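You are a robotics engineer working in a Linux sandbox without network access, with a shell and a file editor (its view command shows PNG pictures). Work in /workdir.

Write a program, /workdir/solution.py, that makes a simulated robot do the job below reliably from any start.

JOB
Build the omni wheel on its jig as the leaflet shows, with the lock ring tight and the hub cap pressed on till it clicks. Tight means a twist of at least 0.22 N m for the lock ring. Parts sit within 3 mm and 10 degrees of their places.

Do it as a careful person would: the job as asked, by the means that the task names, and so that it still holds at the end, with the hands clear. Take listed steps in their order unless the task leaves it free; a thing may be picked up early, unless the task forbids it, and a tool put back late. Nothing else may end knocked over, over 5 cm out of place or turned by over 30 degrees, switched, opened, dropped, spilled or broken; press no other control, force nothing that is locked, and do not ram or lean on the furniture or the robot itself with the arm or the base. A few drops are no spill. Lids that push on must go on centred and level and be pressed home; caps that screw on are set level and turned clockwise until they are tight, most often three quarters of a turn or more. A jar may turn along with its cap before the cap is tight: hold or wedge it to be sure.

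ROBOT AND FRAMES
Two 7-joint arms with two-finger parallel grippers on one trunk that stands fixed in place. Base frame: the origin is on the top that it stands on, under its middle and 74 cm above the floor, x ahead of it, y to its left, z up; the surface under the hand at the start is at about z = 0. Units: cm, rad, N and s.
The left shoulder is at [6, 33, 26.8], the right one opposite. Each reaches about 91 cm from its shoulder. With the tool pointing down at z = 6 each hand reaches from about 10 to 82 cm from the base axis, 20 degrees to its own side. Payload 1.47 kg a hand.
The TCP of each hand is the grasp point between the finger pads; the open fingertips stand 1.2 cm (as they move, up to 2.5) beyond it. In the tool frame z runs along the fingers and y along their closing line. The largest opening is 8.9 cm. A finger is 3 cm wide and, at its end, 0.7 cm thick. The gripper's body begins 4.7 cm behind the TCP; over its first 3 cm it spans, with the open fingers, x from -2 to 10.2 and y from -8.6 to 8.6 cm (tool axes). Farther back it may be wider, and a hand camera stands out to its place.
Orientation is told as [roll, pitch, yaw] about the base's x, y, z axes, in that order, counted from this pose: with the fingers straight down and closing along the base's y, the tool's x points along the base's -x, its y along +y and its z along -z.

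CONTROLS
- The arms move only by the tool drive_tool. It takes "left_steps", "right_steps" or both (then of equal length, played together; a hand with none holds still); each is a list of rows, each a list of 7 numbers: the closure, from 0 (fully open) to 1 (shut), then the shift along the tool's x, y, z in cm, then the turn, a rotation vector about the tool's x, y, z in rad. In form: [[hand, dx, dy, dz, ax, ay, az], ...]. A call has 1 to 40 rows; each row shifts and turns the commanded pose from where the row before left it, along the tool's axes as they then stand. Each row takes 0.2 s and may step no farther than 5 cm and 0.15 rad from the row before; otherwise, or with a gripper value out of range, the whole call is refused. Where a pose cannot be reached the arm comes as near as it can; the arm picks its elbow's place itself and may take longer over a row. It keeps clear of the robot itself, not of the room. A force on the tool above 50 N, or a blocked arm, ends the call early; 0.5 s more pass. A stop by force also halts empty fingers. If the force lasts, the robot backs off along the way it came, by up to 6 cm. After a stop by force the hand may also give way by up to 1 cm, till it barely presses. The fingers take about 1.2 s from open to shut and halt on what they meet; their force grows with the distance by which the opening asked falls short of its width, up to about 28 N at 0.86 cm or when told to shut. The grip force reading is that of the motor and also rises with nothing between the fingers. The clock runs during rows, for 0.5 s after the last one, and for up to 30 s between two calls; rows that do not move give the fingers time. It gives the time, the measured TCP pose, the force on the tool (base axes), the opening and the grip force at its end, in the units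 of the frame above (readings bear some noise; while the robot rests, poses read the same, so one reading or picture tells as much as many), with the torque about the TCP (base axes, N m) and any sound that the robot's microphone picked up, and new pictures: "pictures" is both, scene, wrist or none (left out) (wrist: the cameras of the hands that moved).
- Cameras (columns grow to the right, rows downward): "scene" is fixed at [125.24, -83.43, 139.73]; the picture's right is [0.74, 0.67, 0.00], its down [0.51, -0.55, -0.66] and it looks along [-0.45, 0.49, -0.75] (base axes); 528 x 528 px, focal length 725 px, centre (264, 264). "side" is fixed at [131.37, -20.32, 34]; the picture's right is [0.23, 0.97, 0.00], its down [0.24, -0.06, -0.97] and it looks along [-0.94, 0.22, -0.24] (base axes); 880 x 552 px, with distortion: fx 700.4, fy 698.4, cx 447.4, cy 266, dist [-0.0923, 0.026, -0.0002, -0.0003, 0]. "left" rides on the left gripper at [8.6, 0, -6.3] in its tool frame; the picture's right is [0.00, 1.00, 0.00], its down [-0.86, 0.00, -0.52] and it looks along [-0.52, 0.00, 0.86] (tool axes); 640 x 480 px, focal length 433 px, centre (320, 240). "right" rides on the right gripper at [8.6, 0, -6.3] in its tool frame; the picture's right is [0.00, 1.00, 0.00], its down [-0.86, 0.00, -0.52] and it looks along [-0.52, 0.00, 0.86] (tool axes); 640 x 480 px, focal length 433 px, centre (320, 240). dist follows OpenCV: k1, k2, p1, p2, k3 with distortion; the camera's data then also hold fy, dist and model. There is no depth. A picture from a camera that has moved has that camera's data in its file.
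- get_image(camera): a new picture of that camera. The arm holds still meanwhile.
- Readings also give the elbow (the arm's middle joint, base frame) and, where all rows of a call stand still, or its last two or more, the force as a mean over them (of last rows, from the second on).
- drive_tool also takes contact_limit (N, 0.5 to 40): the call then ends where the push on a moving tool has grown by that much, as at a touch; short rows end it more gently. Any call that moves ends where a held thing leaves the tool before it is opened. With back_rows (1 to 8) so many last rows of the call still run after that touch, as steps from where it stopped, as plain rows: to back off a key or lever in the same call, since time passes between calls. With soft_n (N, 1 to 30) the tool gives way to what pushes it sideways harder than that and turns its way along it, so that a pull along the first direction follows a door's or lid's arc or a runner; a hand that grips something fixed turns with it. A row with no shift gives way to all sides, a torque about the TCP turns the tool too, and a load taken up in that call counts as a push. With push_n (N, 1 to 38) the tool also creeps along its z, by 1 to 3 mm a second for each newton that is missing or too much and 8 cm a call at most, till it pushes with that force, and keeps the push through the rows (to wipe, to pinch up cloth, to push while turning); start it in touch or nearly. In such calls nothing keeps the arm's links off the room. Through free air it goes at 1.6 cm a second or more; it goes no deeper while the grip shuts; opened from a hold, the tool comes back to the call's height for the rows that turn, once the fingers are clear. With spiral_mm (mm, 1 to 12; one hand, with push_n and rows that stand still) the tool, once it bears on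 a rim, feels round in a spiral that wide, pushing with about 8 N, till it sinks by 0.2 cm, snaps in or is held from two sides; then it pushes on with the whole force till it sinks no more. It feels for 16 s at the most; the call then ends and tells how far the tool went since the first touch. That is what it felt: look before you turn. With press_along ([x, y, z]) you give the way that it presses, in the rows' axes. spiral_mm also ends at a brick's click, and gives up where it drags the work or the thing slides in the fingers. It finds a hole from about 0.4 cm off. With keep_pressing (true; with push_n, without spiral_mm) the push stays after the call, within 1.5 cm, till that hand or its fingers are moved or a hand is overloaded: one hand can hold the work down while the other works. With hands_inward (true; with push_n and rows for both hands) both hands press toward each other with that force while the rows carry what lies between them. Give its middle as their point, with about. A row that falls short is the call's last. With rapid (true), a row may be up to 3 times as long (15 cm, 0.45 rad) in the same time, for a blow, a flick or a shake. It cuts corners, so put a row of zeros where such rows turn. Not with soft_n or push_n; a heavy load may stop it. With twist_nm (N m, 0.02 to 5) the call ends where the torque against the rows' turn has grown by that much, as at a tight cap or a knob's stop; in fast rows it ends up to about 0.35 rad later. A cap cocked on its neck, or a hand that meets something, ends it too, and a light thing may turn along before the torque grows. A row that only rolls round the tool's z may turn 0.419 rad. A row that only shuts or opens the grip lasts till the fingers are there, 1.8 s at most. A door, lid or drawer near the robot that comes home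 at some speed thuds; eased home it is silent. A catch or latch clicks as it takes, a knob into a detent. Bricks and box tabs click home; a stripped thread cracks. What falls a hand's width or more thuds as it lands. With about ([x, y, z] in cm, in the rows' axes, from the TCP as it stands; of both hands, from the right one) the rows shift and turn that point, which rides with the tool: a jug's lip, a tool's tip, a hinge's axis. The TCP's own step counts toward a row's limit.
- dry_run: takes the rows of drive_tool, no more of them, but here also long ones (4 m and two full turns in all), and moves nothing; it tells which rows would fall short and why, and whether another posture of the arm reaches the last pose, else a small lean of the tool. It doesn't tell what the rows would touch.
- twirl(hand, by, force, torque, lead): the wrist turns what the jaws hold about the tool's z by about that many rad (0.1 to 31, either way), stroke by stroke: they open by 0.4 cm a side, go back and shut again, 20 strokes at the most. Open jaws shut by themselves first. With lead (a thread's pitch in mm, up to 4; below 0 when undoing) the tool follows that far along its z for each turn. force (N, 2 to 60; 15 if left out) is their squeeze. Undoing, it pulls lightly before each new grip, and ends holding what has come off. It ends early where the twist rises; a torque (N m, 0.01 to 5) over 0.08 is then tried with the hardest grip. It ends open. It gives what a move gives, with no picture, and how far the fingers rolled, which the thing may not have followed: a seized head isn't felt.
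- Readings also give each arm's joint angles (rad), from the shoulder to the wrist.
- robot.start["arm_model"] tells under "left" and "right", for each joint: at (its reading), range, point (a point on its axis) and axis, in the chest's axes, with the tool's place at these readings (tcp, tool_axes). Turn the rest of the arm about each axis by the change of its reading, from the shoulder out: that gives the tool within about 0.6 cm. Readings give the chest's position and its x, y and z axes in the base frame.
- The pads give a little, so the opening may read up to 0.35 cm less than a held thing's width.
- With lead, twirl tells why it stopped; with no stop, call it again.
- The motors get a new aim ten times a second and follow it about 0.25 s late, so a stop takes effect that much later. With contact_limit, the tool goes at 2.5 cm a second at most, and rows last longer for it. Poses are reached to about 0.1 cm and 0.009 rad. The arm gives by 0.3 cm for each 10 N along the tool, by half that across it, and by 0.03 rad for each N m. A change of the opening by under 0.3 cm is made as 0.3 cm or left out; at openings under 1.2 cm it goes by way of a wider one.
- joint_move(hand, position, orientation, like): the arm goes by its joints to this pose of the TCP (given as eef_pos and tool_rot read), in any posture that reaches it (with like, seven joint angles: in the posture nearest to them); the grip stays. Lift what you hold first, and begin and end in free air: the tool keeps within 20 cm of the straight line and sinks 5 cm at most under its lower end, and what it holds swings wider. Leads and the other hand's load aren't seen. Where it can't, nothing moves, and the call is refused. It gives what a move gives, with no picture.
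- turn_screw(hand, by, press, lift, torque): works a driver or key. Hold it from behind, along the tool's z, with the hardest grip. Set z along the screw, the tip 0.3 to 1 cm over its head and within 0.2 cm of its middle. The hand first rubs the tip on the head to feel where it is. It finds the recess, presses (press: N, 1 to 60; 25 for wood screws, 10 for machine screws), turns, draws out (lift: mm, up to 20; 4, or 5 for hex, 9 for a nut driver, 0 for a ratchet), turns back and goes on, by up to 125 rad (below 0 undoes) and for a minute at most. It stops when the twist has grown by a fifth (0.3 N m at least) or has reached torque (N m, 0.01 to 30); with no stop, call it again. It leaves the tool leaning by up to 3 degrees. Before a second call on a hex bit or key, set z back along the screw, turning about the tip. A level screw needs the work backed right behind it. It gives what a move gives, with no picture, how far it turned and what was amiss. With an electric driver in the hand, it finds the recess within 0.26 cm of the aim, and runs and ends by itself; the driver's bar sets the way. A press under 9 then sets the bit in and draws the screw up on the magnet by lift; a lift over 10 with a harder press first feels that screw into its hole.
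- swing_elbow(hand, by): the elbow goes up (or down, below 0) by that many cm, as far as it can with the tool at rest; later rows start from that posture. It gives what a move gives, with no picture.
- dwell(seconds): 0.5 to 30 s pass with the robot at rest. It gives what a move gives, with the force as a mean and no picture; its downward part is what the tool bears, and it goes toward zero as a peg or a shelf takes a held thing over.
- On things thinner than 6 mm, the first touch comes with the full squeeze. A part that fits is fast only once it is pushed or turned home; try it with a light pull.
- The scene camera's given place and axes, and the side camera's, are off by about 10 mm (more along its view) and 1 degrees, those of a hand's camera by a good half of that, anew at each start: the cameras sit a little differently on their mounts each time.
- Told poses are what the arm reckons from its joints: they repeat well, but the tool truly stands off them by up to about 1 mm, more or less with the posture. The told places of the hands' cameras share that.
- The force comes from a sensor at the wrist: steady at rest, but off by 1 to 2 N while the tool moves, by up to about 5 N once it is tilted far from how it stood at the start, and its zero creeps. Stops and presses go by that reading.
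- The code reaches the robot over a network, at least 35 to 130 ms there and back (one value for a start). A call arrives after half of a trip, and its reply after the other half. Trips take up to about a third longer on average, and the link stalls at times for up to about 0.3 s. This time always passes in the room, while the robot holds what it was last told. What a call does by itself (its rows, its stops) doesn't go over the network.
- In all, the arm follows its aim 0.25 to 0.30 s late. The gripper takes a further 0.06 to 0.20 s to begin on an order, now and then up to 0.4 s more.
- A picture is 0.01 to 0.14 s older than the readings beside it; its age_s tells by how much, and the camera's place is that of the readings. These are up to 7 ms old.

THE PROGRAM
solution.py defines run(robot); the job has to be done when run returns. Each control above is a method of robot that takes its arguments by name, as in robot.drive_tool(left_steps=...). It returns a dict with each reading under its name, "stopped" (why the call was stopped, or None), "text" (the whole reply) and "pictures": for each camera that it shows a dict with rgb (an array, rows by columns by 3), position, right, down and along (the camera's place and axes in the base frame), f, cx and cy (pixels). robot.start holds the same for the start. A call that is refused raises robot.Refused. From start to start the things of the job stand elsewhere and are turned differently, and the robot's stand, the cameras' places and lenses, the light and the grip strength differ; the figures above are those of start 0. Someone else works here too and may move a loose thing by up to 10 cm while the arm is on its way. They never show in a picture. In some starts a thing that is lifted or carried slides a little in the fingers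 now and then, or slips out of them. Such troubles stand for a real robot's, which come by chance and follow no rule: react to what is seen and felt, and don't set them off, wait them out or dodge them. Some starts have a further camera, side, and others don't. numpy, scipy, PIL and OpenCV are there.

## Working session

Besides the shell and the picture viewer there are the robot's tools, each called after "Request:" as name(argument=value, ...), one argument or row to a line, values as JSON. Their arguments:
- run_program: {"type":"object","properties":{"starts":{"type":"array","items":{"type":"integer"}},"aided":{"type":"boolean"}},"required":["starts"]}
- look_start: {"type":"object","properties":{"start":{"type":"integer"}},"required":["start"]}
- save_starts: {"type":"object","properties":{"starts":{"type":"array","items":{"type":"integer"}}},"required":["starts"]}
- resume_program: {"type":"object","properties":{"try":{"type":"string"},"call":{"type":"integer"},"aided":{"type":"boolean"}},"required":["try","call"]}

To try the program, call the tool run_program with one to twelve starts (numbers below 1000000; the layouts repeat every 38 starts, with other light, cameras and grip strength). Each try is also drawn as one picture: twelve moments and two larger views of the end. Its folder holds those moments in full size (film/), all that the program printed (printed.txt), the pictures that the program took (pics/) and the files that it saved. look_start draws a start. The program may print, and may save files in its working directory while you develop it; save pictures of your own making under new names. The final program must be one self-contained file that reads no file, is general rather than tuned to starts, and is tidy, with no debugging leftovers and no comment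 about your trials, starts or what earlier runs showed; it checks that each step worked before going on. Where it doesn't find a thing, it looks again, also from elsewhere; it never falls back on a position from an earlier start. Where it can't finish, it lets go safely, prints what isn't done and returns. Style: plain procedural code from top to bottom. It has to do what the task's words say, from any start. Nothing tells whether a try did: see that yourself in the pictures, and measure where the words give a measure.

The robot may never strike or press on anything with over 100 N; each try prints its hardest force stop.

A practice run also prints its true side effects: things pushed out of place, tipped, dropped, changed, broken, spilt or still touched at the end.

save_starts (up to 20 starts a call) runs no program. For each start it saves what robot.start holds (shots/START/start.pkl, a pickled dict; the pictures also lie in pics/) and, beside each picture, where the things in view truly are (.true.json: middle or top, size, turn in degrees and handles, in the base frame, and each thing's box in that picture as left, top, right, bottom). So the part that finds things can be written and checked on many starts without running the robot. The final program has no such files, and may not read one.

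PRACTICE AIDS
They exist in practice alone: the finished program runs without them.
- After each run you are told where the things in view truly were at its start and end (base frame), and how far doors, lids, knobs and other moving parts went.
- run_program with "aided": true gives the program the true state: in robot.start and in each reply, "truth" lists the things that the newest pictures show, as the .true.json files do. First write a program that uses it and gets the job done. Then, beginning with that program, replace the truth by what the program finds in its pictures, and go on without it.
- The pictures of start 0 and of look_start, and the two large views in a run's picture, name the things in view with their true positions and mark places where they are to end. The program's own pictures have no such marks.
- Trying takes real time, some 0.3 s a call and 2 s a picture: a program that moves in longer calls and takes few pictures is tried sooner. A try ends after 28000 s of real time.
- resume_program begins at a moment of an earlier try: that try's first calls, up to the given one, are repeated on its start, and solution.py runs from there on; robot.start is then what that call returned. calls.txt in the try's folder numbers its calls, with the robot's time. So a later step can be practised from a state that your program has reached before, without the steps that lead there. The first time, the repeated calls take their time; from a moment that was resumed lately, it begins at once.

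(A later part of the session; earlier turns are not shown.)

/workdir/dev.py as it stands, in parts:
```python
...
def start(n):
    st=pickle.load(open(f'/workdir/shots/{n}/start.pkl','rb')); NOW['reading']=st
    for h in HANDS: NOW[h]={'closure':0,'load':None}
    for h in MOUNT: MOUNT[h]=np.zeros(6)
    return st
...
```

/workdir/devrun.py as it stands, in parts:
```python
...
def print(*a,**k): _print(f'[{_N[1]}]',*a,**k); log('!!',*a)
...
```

```bash
cd /workdir; awk -F'[][ ]' '$2>=140 && $2<=262' runs/035_start54/log.txt | grep -v "remeasure\|fit judge\|seen_in" | cut -c1-200
```

```text
[143 t=248 r=438] judge ('roller', 0) False None
[143 t=248 r=438] judge ('roller', 1) False None
[143 t=248 r=438] judge ('roller', 2) False None
[143 t=248 r=438] judge ('roller', 3) True [-0.02 -0.04 -0.11  0.    0.01 -0.01]
[143 t=248 r=438] judge ('roller', 4) False None
[143 t=248 r=438] judge ('roller', 5) False None
[143 t=248 r=438] mount =========== roller done
[143 t=248 r=438] plan_grip roller (23.61 -12.24 2.35 y0.0 t0.0) left lean -0.00 direct True q [ 1.2   0.34  0.    2.18 -0.    0.62 -1.94]
[147 t=253 r=442] fit_round roller [35] (16.52 -16.14 2.43 y32.3 t0.0) 0.82 mid [ 16.52 -16.14   2.43] tilt 0 truth [([16.6, -16.2, 2.4], 90)] [179.0]
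[147 t=253 r=442] plan_grip roller (16.52 -16.14 2.43 y32.3 t0.0) left lean 0.00 direct True q [ 1.36  0.38 -0.    2.11  0.    0.65  1.92]
[154 t=266 r=451] fit_round roller [35, 36] (16.59 -16.15 2.30 y32.6 t0.0) 0.92 mid [ 16.59 -16.15   2.3 ] tilt 0 truth [([16.6, -16.2, 2.4], 90)] [179.0]
[154 t=266 r=451]   fit take roller [36] (16.62 -16.13 2.35 y32.5 t0.0) 0.96   err 0.02 0.07 -0.05 yaw -1 
[159 t=271 r=456]   fit take roller [37] (16.66 -16.14 2.35 y32.7 t0.0) 0.89   err 0.06 0.06 -0.05 yaw 1 
[173 t=294 r=490] check_load [ 0.    0.02  0.55  0.    0.   -0.  ] w 2.64
[176 t=298 r=495] check_load [ 0.    0.01  0.48  0.    0.   -0.  ] w 2.64
[178 t=301 r=498]     drive_tool {'contact_limit': 4} (55.32 -6.62 7.05 y89.1 t0.0) F [0.5, -0.1, 1.1] T [0.0, 0.16, -0.02] stopped in row 4 (left hand): touch
[181 t=303 r=502] check_load [ 0.    0.03  0.54  0.    0.   -0.  ] w 2.64
[184 t=306 r=505] check_load [ 0.    0.05  0.53  0.    0.   -0.  ] w 2.64
[186 t=309 r=508]     drive_tool {'contact_limit': 4} (55.25 -6.57 7.05 y89.1 t0.0) F [0.0, -0.4, 1.2] T [0.12, 0.14, 0.0] stopped in row 4 (left hand): touch
[189 t=311 r=511] check_load [ 0.    0.01  0.5   0.    0.   -0.  ] w 2.64
[192 t=314 r=514] check_load [ 0.    0.05  0.5   0.    0.   -0.  ] w 2.64
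[194 t=316 r=517]     drive_tool {'contact_limit': 4} (55.33 -6.58 7.02 y88.6 t0.3) F [1.1, -0.5, 1.4] T [0.06, 0.14, 0.01] stopped in row 4 (left hand): touch
[195 t=317 r=519] !! roller: it doesn't go on
[201 t=326 r=527]     drive_tool {'contact_limit': 3} (40.90 3.96 3.00 y90.1 t0.2) F [0.6, -0.4, 0.5] T [0.05, 0.09, 0.0] stopped in row 10 (left hand): touch
[203 t=329 r=529] let_go (40.88 3.95 1.34 y90.4 t0.1) up 1.00 tool (40.89 4.00 12.04 y90.1 t0.1)
[213 t=342 r=538] judge ('roller', 0) False None
[213 t=342 r=538] judge ('roller', 1) False None
[213 t=342 r=538] judge ('roller', 2) False None
[213 t=342 r=538] judge ('roller', 3) True [-0.   -0.02 -0.08  0.    0.   -0.01]
[213 t=342 r=538] judge ('roller', 4) False None
[213 t=342 r=538] judge ('roller', 5) False None
[213 t=342 r=539] plan_grip roller (40.88 3.95 1.34 y90.4 t0.0) left lean 0.00 direct True q [ 0.69  0.29 -0.    2.31  0.    0.55  2.27]
[217 t=350 r=545] fit_round roller [47] (40.91 3.83 1.30 y-89.8 t0.0) 0.94 mid [40.91  3.83  1.3 ] tilt 0 truth [([40.9, 3.8, 1.3], 90)] [179.0]
[217 t=350 r=545] plan_grip roller (40.91 3.83 1.30 y-89.8 t0.0) left lean -0.00 direct True q [ 0.7   0.29 -0.    2.3   0.    0.55  2.27]
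[221 t=354 r=548] fit_round roller [47, 48] (40.92 3.83 1.27 y-89.8 t0.0) 0.96 mid [40.92  3.83  1.27] tilt 0 truth [([40.9, 3.8, 1.3], 90)] [179.0]
[221 t=354 r=548]   fit take roller [48] (40.92 3.89 1.35 y-89.8 t0.0) 0.99   err 0.02 0.09 0.05 yaw 0 
[226 t=360 r=552]   fit take roller [49] (40.97 3.89 1.35 y-89.7 t0.0) 0.92   err -0.03 0.09 0.05 yaw 0 
[230 t=364 r=557] check_load [-0.    0.01 -0.05 -0.   -0.   -0.  ] w 2.64
[233 t=368 r=561] check_load [ 0.   -0.01 -0.05 -0.   -0.   -0.  ] w 2.64
[235 t=370 r=563] bring (55.16 -6.52 5.00 y-90.6 t0.0) part (55.15 -6.56 5.05 y-90.7 t0.1) q [ 0.67  0.71  0.01  1.48 -0.01  0.95  2.24]
[237 t=372 r=564] let_go (55.15 -6.56 5.05 y-90.7 t0.1) up 1.00 tool (55.11 -6.48 13.20 y89.4 t0.2)
[247 t=384 r=574] judge ('roller', 0) True [-0.05 -0.05 -0.08  0.    0.02  0.  ]
[247 t=384 r=574] judge ('roller', 1) False None
[247 t=384 r=574] judge ('roller', 2) False None
[247 t=384 r=574] judge ('roller', 3) True [ 0.01 -0.02 -0.08  0.   -0.01 -0.01]
[247 t=384 r=574] judge ('roller', 4) False None
[247 t=384 r=574] judge ('roller', 5) False None
[247 t=384 r=574] mount =========== roller done
[247 t=384 r=574] plan_grip roller (13.57 -11.98 2.35 y0.0 t0.0) left lean -0.00 direct True q [ 1.4   0.27 -0.    2.3   0.    0.58 -1.74]
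[251 t=390 r=579] fit_round roller [55] (13.84 -12.01 2.34 y33.1 t0.0) 0.95 mid [ 13.84 -12.01   2.34] tilt 0 truth [([13.9, -12.0, 2.4], 90)] [179.0]
[251 t=390 r=579] plan_grip roller (13.84 -12.01 2.34 y33.1 t0.0) left lean -0.00 direct True q [ 1.4   0.27 -0.    2.29  0.    0.58 -1.17]
[257 t=399 r=585] fit_round roller [55, 56] (13.86 -12.01 2.32 y33.2 t0.0) 0.97 mid [ 13.86 -12.01   2.32] tilt 0 truth [([13.9, -12.0, 2.4], 90)] [179.0]
[257 t=399 r=585]   fit take roller [56] (13.85 -12.02 2.35 y33.2 t0.0) 0.98   err -0.05 -0.02 -0.05 yaw 0 
[262 t=405 r=590]   fit take roller [57] (13.84 -12.06 2.35 y32.9 t0.0) 0.85   err -0.06 -0.06 -0.05 yaw 1 
```

```bash
cd /workdir; cat lint.py; awk 'length>120' final.py | wc -l; for f in src/*.py; do awk -v f=$f 'length>125 {print f":"NR": ("length") "$0}' $f; done
```

```text
import ast,builtins,symtable,sys
src=open('/workdir/final.py').read(); top=symtable.symtable(src,'f','exec')
G={s.get_name() for s in top.get_symbols() if s.is_assigned() or s.is_imported() or s.is_namespace()}
used=set(); FN={n.name for n in ast.parse(src).body if isinstance(n,ast.FunctionDef)}
def walk(t):
    for s in t.get_symbols():
        if s.is_global() and s.is_referenced():
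            used.add(s.get_name())
            if s.get_name() not in G and not hasattr(builtins,s.get_name()): print('undefined',s.get_name(),'in',t.get_name())
        if t is not top and s.is_local() and s.is_assigned() and s.get_name() in FN: print('shadows',s.get_name(),'in',t.get_name())
    for c in t.get_children(): walk(c)
walk(top); print('unused',G-used-{'run'})
print('long lines',sum(len(l)>130 for l in src.splitlines()))
64
src/b_shapes.py:62: (126)                  "blank": [(15, 14), (18, 11), (13, 11), (13, 17), (0, 4), (-3, 7.5), (2.5, 6), (-18, 8), (-17, 2), (17.5, 5),
src/c_vision.py:166: (127)     return max((fit(shots, kind, pose @ shift(yaw=turn), slack, screens, spans) for turn in turns), key=lambda found: found[1])
src/c_vision.py:293: (135)     inner = [piece + 0.15 * (piece.mean(0) - piece) / np.linalg.norm(piece.mean(0) - piece, axis=1)[:, None] for piece in SHAPES[kind]]
src/c_vision.py:297: (131)         return sum(sample(cv2.GaussianBlur(vote, (0, 0), blur), project(shot, points)) for shot, vote in zip(shots, votes)).mean(1)
src/c_vision.py:302: (131)     turns = Rotation.from_rotvec(DICE.normal(0, lean, (30000, 3)) * [1, 1, 0]).as_matrix() @ spin(2, DICE.uniform(0, np.pi, 30000))
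src/c_vision.py:319: (128)     for scatter in np.r_[0.0, np.repeat([2.0, 0.4, 0.12], {"hub": (60, 20, 10), "hub cap": (20, 10, 0)}.get(kind, (0, 0, 10)))]:
src/c_vision.py:321: (127)         found = fit(shots, kind, about @ np.linalg.inv(middle), freedom(kind, 0.7, 0.7, 0.3, 0.3), screens, (12, 8, 5, 3, 2.5),
src/c_vision.py:342: (127)         inner, outer = (sample(tint(shot, "metal"), project(shot, apply(cap, turned([(r, 1.35 * (facing < 0))]))[None])).mean()
src/c_vision.py:370: (128)                 sums[int(colour == "blank")][:, i] += [(sample(image, project(shot, points, eye)) * clear).sum(1), clear.sum(1)]
src/d_arms.py:22: (129)          (7, (0, 0, -12), (0, 0, -12), 4.4), (7, (0, -2.5, -8.3), (0, 2.5, -8.3), 3.6), (7, (-4.6, 0, -12), (-4.6, 0, -12), 2.9),
src/d_arms.py:131: (128)     balls += [(0, s * (width / 2 + out), tip - back, r) for s in (-1, 1) for out, back, r in ((1.3, 4.6, 1.5), (2.4, 6.4, 1.8))]
src/f_find.py:19: (127)     return [NOW["leaflet"]] + [piece for other, pose in BUILT.values() if other in alike for piece in pieces(other, pose, 1.1)]
src/f_find.py:40: (135)             new = [(score + close, pose) for score, pose in spot(shot, kind, level @ middle, reach, screens_for(kind)) if score > 0.45]
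src/f_find.py:42: (131)                 SEEN[kind] = new + [old for old in SEEN[kind] if not in_view(old[1]) and all(apart(old[1], p) > 3 for _, p in new)]
src/f_find.py:57: (129)             ROOM["built", name, top] = prism(pose, np.vstack([piece for piece in SHAPES[kind] if piece[:, 2].max() == top]), 0.2)
src/f_find.py:70: (134)     ROOM["wall"] = -np.array([np.r_[back, max(back @ leaflet[:3, 3] + 13.5 - margin, (arms[:, :3] @ back + arms[:, 3]).max() + 0.5)]])
src/f_find.py:196: (137)     found = [(score - 0.02 * apart(pose, guess), pose) for score, pose in spot(shot, kind, guess, 13, screens_for(kind)) if score > 0.35]
src/f_find.py:200: (132)         pose, share = fit_round([shot], kind, pose, freedom(kind, 1.0, 1.0 * (kind == "roller"), 0.0, 0.2), screens, (8, 5, 3, 2.5))
src/f_find.py:239: (129)         shot = view(hands[0], guess[:3, 3], 32, sorted(COMPASS, key=lambda yaw: abs(wrap(yaw - heading(tool(hands[0]) @ DOWN)))))
src/g_job.py:9: (141) ROUND = {"hub": (4.38, 0.6), "lock ring": (4.55, 0.56), "hub cap": (2.76, 0.56)}  # width and height of the band that is gripped after a fall
src/g_job.py:13: (127)         "cover plate": (8.1, 4.6, "grooved plate"), "lock ring": (8.1, 6.9, "cover plate"), "hub cap": (8.1, 8.0, "lock ring")}
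src/g_job.py:21: (146) DIRECT = {"hub": 0.35, "grooved plate": 0.0, "roller": 0.45, "cover plate": 0.25, "lock ring": 0.0, "hub cap": 0.25}  # greatest lean for building
src/g_job.py:44: (126)     """Holds on a round part in any attitude, with the closing line level, so that leaning the tool turns the part upright."""
src/g_job.py:52: (127)             hold = np.linalg.inv(pose) @ shift(*centre, yaw) @ DOWN @ leaning(lean) @ shift(x=aside, z=deep - tip_reach(width))
src/g_job.py:68: (126)     """The poses at which the part may be let go on the wheel; a roller may be canted toward the hub, and the hand with it."""
src/g_job.py:76: (135)         return [bay(k) @ frame((0, 0, ROLLER_DROP + 2.2 * cant), spin(0, -cant) @ spin(2, turn)) for k in empty for turn in (0, np.pi)]
src/g_job.py:77: (131)     return [shift(*base[:2, 3], height, heading(base) + yaw) for yaw in np.arange(0, 2 * np.pi - 0.01, PERIOD[kind] or np.pi / 12)]
src/g_job.py:88: (128)     options = [(*posture(hand, [lift(target, z) @ target @ hold for z in (height, height / 2, 0)], extra, ignore, -0.5), target)
src/g_job.py:119: (144)                 ways = [(*posture(hand, [at @ hold for at in (shift(z=HOVER / 2) @ back, back, pose)], hand_balls(jaws[1]), ignore, -0.6), hold)
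src/g_job.py:182: (129)             best = max(best, fit([shot], kind, slid @ load, slack, (), (12, 8, 5, 3, 2.5), about=slid), key=lambda item: item[1])
src/g_job.py:229: (137)     marks = [NOW["origin"], jig, shift(14, -33), shift(14, 33)] + [pose for seen in SEEN.values() for score, pose in seen if score > 1.8]
src/g_job.py:234: (136)     cost = np.linalg.norm(spots - jig[:3, 3], axis=1) + 0.3 * np.linalg.norm(spots - here[:3, 3], axis=1) + 8 * np.maximum(4 - spare, 0)
src/g_job.py:260: (130)             if cost < 3 + 3 * abs(lean) and any(way_down(other, kind, plain, uprights, HOVER, ())[0] < 3.5 for other in builders):
```

```bash
cd /workdir; cp -r src /tmp/src_before; cat > wrapl.py <<'EOF'
import ast,glob,io,tokenize,sys
LIM=120
def cands(src,row):
    """break points of a line: (score, col, indent)"""
    stack=[]; out=[]; prev=None
    for t in tokenize.generate_tokens(io.StringIO(src).readline):
        if t.start[0]>row: break
        if t.start[0]==row and stack and prev is not None and prev.end[0]==row and t.type not in(tokenize.NL,tokenize.NEWLINE,tokenize.COMMENT):
            pri=None
            if prev.string==',' and t.string not in ')]}' and not stack[-1][2]: pri=1
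            if t.type==tokenize.NAME and t.string=='for': pri=0
            if t.type==tokenize.NAME and t.string in('if','and','or'): pri=0.5
            if t.string in('+','-','@') and t.start[1]>prev.end[1] and prev.string!=',': pri=2.5
            if pri is not None: out.append((len(stack)*2+pri,t.start[1],stack[-1][1]+1))
        if t.type==tokenize.NAME and stack:
            if t.string in('for','lambda'): stack[-1][2]=True
            if t.string=='in': stack[-1][2]=False
        if t.type==tokenize.OP:
            if t.string==':' and stack: stack[-1][2]=False
            if t.string in '([{': stack.append([t.start[0],t.start[1],False])
            elif t.string in ')]}': stack.pop()
        prev=t
    return out
for f in sorted(glob.glob('src/*.py')):
    src=open(f).read(); before=ast.dump(ast.parse(src)); row=0
    while row<len(src.split('\n')):
        L=src.split('\n'); l=L[row]; row+=1
        if len(l)<=LIM: continue
        ok=[(s+0.02*abs(c-95)+0.03*max(ind-40,0),c,ind) for s,c,ind in cands(src,row) if len(l[:c].rstrip())<=LIM and ind+len(l)-c<=LIM and c>ind+4 and ind<72]
        if '  # ' in l or not ok: print('MANUAL',f,len(l),l); continue
        s,c,ind=min(ok); L[row-1:row]=[l[:c].rstrip(),' '*ind+l[c:]]; src='\n'.join(L)
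        if '-v' in sys.argv: print(L[row-1]+'\n'+L[row])
    assert ast.dump(ast.parse(src))==before
    if 'write' in sys.argv: open(f,'w').write(src)
EOF
python3 wrapl.py -v
```

```text
MANUAL src/b_shapes.py 121 # ---------------------------------------------------------------- shapes, each a list of convex pieces from the top down
    "jig": [turned([(0.425, 1.03)], 24, x, y)
            for x, y in SCREWS] + [turned([(2.04, 2.36)]), oblong(*JIG_HALF, 0, 0.82)],
                 "blank": [(15, 14), (18, 11), (13, 11), (13, 17), (0, 4), (-3, 7.5), (2.5, 6),
                           (-18, 8), (-17, 2), (17.5, 5),
MANUAL src/c_vision.py 124 EDGE = {"red": 0.04, "green": 0.04, "blue": 0.04, "yellow": 0.04, "black": 0.04, "metal": 0.02}  # faintest edge that counts
    return max((fit(shots, kind, pose @ shift(yaw=turn), slack, screens, spans) for turn in turns),
               key=lambda found: found[1])
            value = np.minimum((0.5 - tint(shot, "metal")) / 0.12,
                               (0.3 - np.max([tint(shot, c) for c in hues], 0)) / 0.1)
        part, part_seen, rim, rim_seen = [cv2.filter2D(image, -1, (area / area.sum()).astype(np.float32))
                                          for image, area in
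    inner = [piece + 0.15 * (piece.mean(0) - piece) / np.linalg.norm(piece.mean(0) - piece, axis=1)[:, None]
             for piece in SHAPES[kind]]
        return sum(sample(cv2.GaussianBlur(vote, (0, 0), blur), project(shot, points))
                   for shot, vote in zip(shots, votes)).mean(1)
MANUAL src/c_vision.py 131     turns = Rotation.from_rotvec(DICE.normal(0, lean, (30000, 3)) * [1, 1, 0]).as_matrix() @ spin(2, DICE.uniform(0, np.pi, 30000))
        some, noise = np.resize(best, 4000), DICE.normal(0, scatter,
                                                         (4000, 6)) * (np.arange(4000) >= len(best))[:, None]
    for scatter in np.r_[0.0, np.repeat([2.0, 0.4, 0.12],
                                        {"hub": (60, 20, 10), "hub cap": (20, 10, 0)}.get(kind, (0, 0, 10)))]:
        found = fit(shots, kind, about @ np.linalg.inv(middle), freedom(kind, 0.7, 0.7, 0.3, 0.3),
                    screens, (12, 8, 5, 3, 2.5),
MANUAL src/c_vision.py 124     """The pose of a part that lies anyhow near the point, and the share of its outline that shows; None if nothing does."""
        inner, outer = (sample(tint(shot, "metal"),
                               project(shot, apply(cap, turned([(r, 1.35 * (facing < 0))]))[None])).mean()
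                sums[int(colour == "blank")][:, i] += [(sample(image, project(shot, points, eye)) * clear).sum(1),
                                                       clear.sum(1)]
    _, rough = best_of(grid(np.arange(-20, 105, 1.5), np.arange(-90, 90, 1.5), np.arange(0, 2 * np.pi, 0.1)),
                       1.6 * blur, 20)
LIMITS = np.array([(-3.05, 3.05), (-2.02, 2.05), (-3.05, 3.05), (-0.05, 3.15), (-3.05, 3.05),
                   (-1.65, 3.1), (-3.05, 3.05)])
MANUAL src/d_arms.py 122 # (link, from, to, radius); links 0 to 3 count from the shoulder, 4 and 5 from the elbow, 6 from the wrist, 7 from the TCP
         (7, (0, 0, -12), (0, 0, -12), 4.4), (7, (0, -2.5, -8.3), (0, 2.5, -8.3), 3.6),
         (7, (-4.6, 0, -12), (-4.6, 0, -12), 2.9),
    balls += [(0, s * (width / 2 + out), tip - back, r) for s in (-1, 1)
              for out, back, r in ((1.3, 4.6, 1.5), (2.4, 6.4, 1.8))]
MANUAL src/d_arms.py 121         twin = same.reshape(2, 2, -1, 7)[:, ::-1].reshape(-1, 7)  # the upper arm may lean through the upright on the way
MANUAL src/d_arms.py 121     """Way points in joint space from where the arm is to the goal, as well clear of the room and the robot as may be."""
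            order("joint_move", hand=hand, position=pose[:3, 3].tolist(), orientation=angles.tolist(),
                  like=leg.tolist())
    return np.array([(q1, q2, 0, q4, 0, np.pi - q2 - q4, 1.6 * np.sign(joints(hand)[6]))
                     for q1 in np.arange(-2.4, 2.41, 0.2)
MANUAL src/e_moves.py 121     """Folds the other arm away unless it is well clear of these postures and of the way there; gives the gap at them."""
MANUAL src/f_find.py 124 SEEN = {kind: [] for kind in SHAPES}  # where things not yet built in were last seen: (score, pose); over 1 if from close by
    return [NOW["leaflet"]] + [piece for other, pose in BUILT.values() if other in alike
                               for piece in pieces(other, pose, 1.1)]
            new = [(score + close, pose) for score, pose in spot(shot, kind, level @ middle, reach, screens_for(kind))
                   if score > 0.45]
                SEEN[kind] = new + [old for old in SEEN[kind] if not in_view(old[1])
                                    and all(apart(old[1], p) > 3 for _, p in new)]
            ROOM["built", name,
                 top] = prism(pose, np.vstack([piece for piece in SHAPES[kind] if piece[:, 2].max() == top]), 0.2)
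    ROOM["leaflet"] = np.vstack([prism(leaflet, LEAFLET),
                                 np.r_[face[:3, 2], face[:3, 2] @ face[:3, 3]]]) + [0, 0, 0, margin]
    ROOM["wall"] = -np.array([np.r_[back, max(back @ leaflet[:3, 3] + 13.5 - margin,
                                              (arms[:, :3] @ back + arms[:, 3]).max() + 0.5)]])
    found = [(shot["name"] in HANDS, score, pose) for shot in shots
             for score, pose in [spot_leaflet(shot)] if score > 0.42]
MANUAL src/f_find.py 123     """Further and further looks for something that was not found: from the fixed cameras, then from all over the table."""
            upward = {"lock ring": guess[:3, 2] + [0, 0, 0.5],
                      "grooved plate": np.array([0, 0, 1])}.get(kind, pose[:3, 2])
    found = [(score - 0.02 * apart(pose, guess), pose)
             for score, pose in spot(shot, kind, guess, 13, screens_for(kind)) if score > 0.35]
        pose, share = fit_round([shot], kind, pose, freedom(kind, 1.0, 1.0 * (kind == "roller"), 0.0, 0.2),
                                screens, (8, 5, 3, 2.5))
        pose, share = fit(shots, "jig", jig, [1, 1, 0.02, 0.004, 0.004, 0.1],
                          spans=(24, 18, 12, 8, 5, 3, 2.5), mount=True)
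        shot = view(hands[0], guess[:3, 3], 32,
                    sorted(COMPASS, key=lambda yaw: abs(wrap(yaw - heading(tool(hands[0]) @ DOWN)))))
MANUAL src/g_job.py 124 # width in the fingers, opening round it, height of the fingertips over the part's origin, turn of the tool against the part
GRIP = {"hub": (2.8, 5.4, 1.6, np.pi / 6), "grooved plate": (6.8, 8.2, 0.15, np.pi / 2),
        "roller": (2.67, 4.0, -0.3, 0.0),
MANUAL src/g_job.py 141 ROUND = {"hub": (4.38, 0.6), "lock ring": (4.55, 0.56), "hub cap": (2.76, 0.56)}  # width and height of the band that is gripped after a fall
        "cover plate": (8.1, 4.6, "grooved plate"), "lock ring": (8.1, 6.9, "cover plate"),
        "hub cap": (8.1, 8.0, "lock ring")}
MANUAL src/g_job.py 121 STRUCK = {"grooved plate": "hub", "roller": "roller", "cover plate": "roller"}  # what a part may knock loose as it falls
MANUAL src/g_job.py 146 DIRECT = {"hub": 0.35, "grooved plate": 0.0, "roller": 0.45, "cover plate": 0.25, "lock ring": 0.0, "hub cap": 0.25}  # greatest lean for building
MANUAL src/g_job.py 126     """Holds on a round part in any attitude, with the closing line level, so that leaning the tool turns the part upright."""
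            aside = np.sign(lean) * np.clip(1.5 - (room - deep * np.cos(lean)) / max(abs(np.sin(lean)), 0.01),
                                            -0.3, 1.25)
            hold = np.linalg.inv(pose) @ shift(*centre,
                                               yaw) @ DOWN @ leaning(lean) @ shift(x=aside, z=deep - tip_reach(width))
    return [(8 * abs(tilt), grip_of(kind, tilt)[:2], holds(kind, tilt), abs(tilt) <= DIRECT[kind]
             and resting(kind, pose))
MANUAL src/g_job.py 126     """The poses at which the part may be let go on the wheel; a roller may be canted toward the hub, and the hand with it."""
        return [bay(k) @ frame((0, 0, ROLLER_DROP + 2.2 * cant), spin(0, -cant) @ spin(2, turn))
                for k in empty for turn in (0, np.pi)]
    return [shift(*base[:2, 3], height, heading(base) + yaw)
            for yaw in np.arange(0, 2 * np.pi - 0.01, PERIOD[kind] or np.pi / 12)]
    options = [(*posture(hand, [lift(target, z) @ target @ hold for z in (height, height / 2, 0)], extra, ignore, -0.5),
                target)
MANUAL src/g_job.py 124     """The best way to take the part: (hand, hold, width and opening, postures, whether it can go straight on to the wheel).
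                ways = [(*posture(hand, [at @ hold for at in (shift(z=HOVER / 2) @ back, back, pose)],
                                  hand_balls(jaws[1]), ignore, -0.6), hold)
            best = max(best, fit([shot], kind, slid @ load, slack, (), (12, 8, 5, 3, 2.5), about=slid),
                       key=lambda item: item[1])
    marks = [NOW["origin"], jig, shift(14, -33), shift(14, 33)] + [pose for seen in SEEN.values()
                                                                   for score, pose in seen if score > 1.8]
    spare = np.min(gaps + [np.linalg.norm(spots, axis=1) - 12],
                   0) - np.linalg.norm(corners_of(kind)[:, :2], axis=1).max()
    cost = np.linalg.norm(spots - jig[:3, 3],
                          axis=1) + 0.3 * np.linalg.norm(spots - here[:3, 3], axis=1) + 8 * np.maximum(4 - spare, 0)
            cost, postures, target = way_down(hand, kind, hold, [shift(x, y, 0, yaw) @ rest for yaw in COMPASS],
                                              HOVER, ())
            if cost < 3 + 3 * abs(lean) and any(way_down(other, kind, plain, uprights, HOVER, ())[0] < 3.5
                                                for other in builders):
        found, share = fit(shots, kind, pose @ shift(yaw=turn), freedom(kind, 0.3, 0.0, 0.0, 0.1),
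                           screens, (7, 4, 3, 2.5))
    spots = {(kind, k): bay(k)
             for k in range(6)} if kind == "roller" else {kind: shift(*base[:2, 3], height, heading(base))}
```

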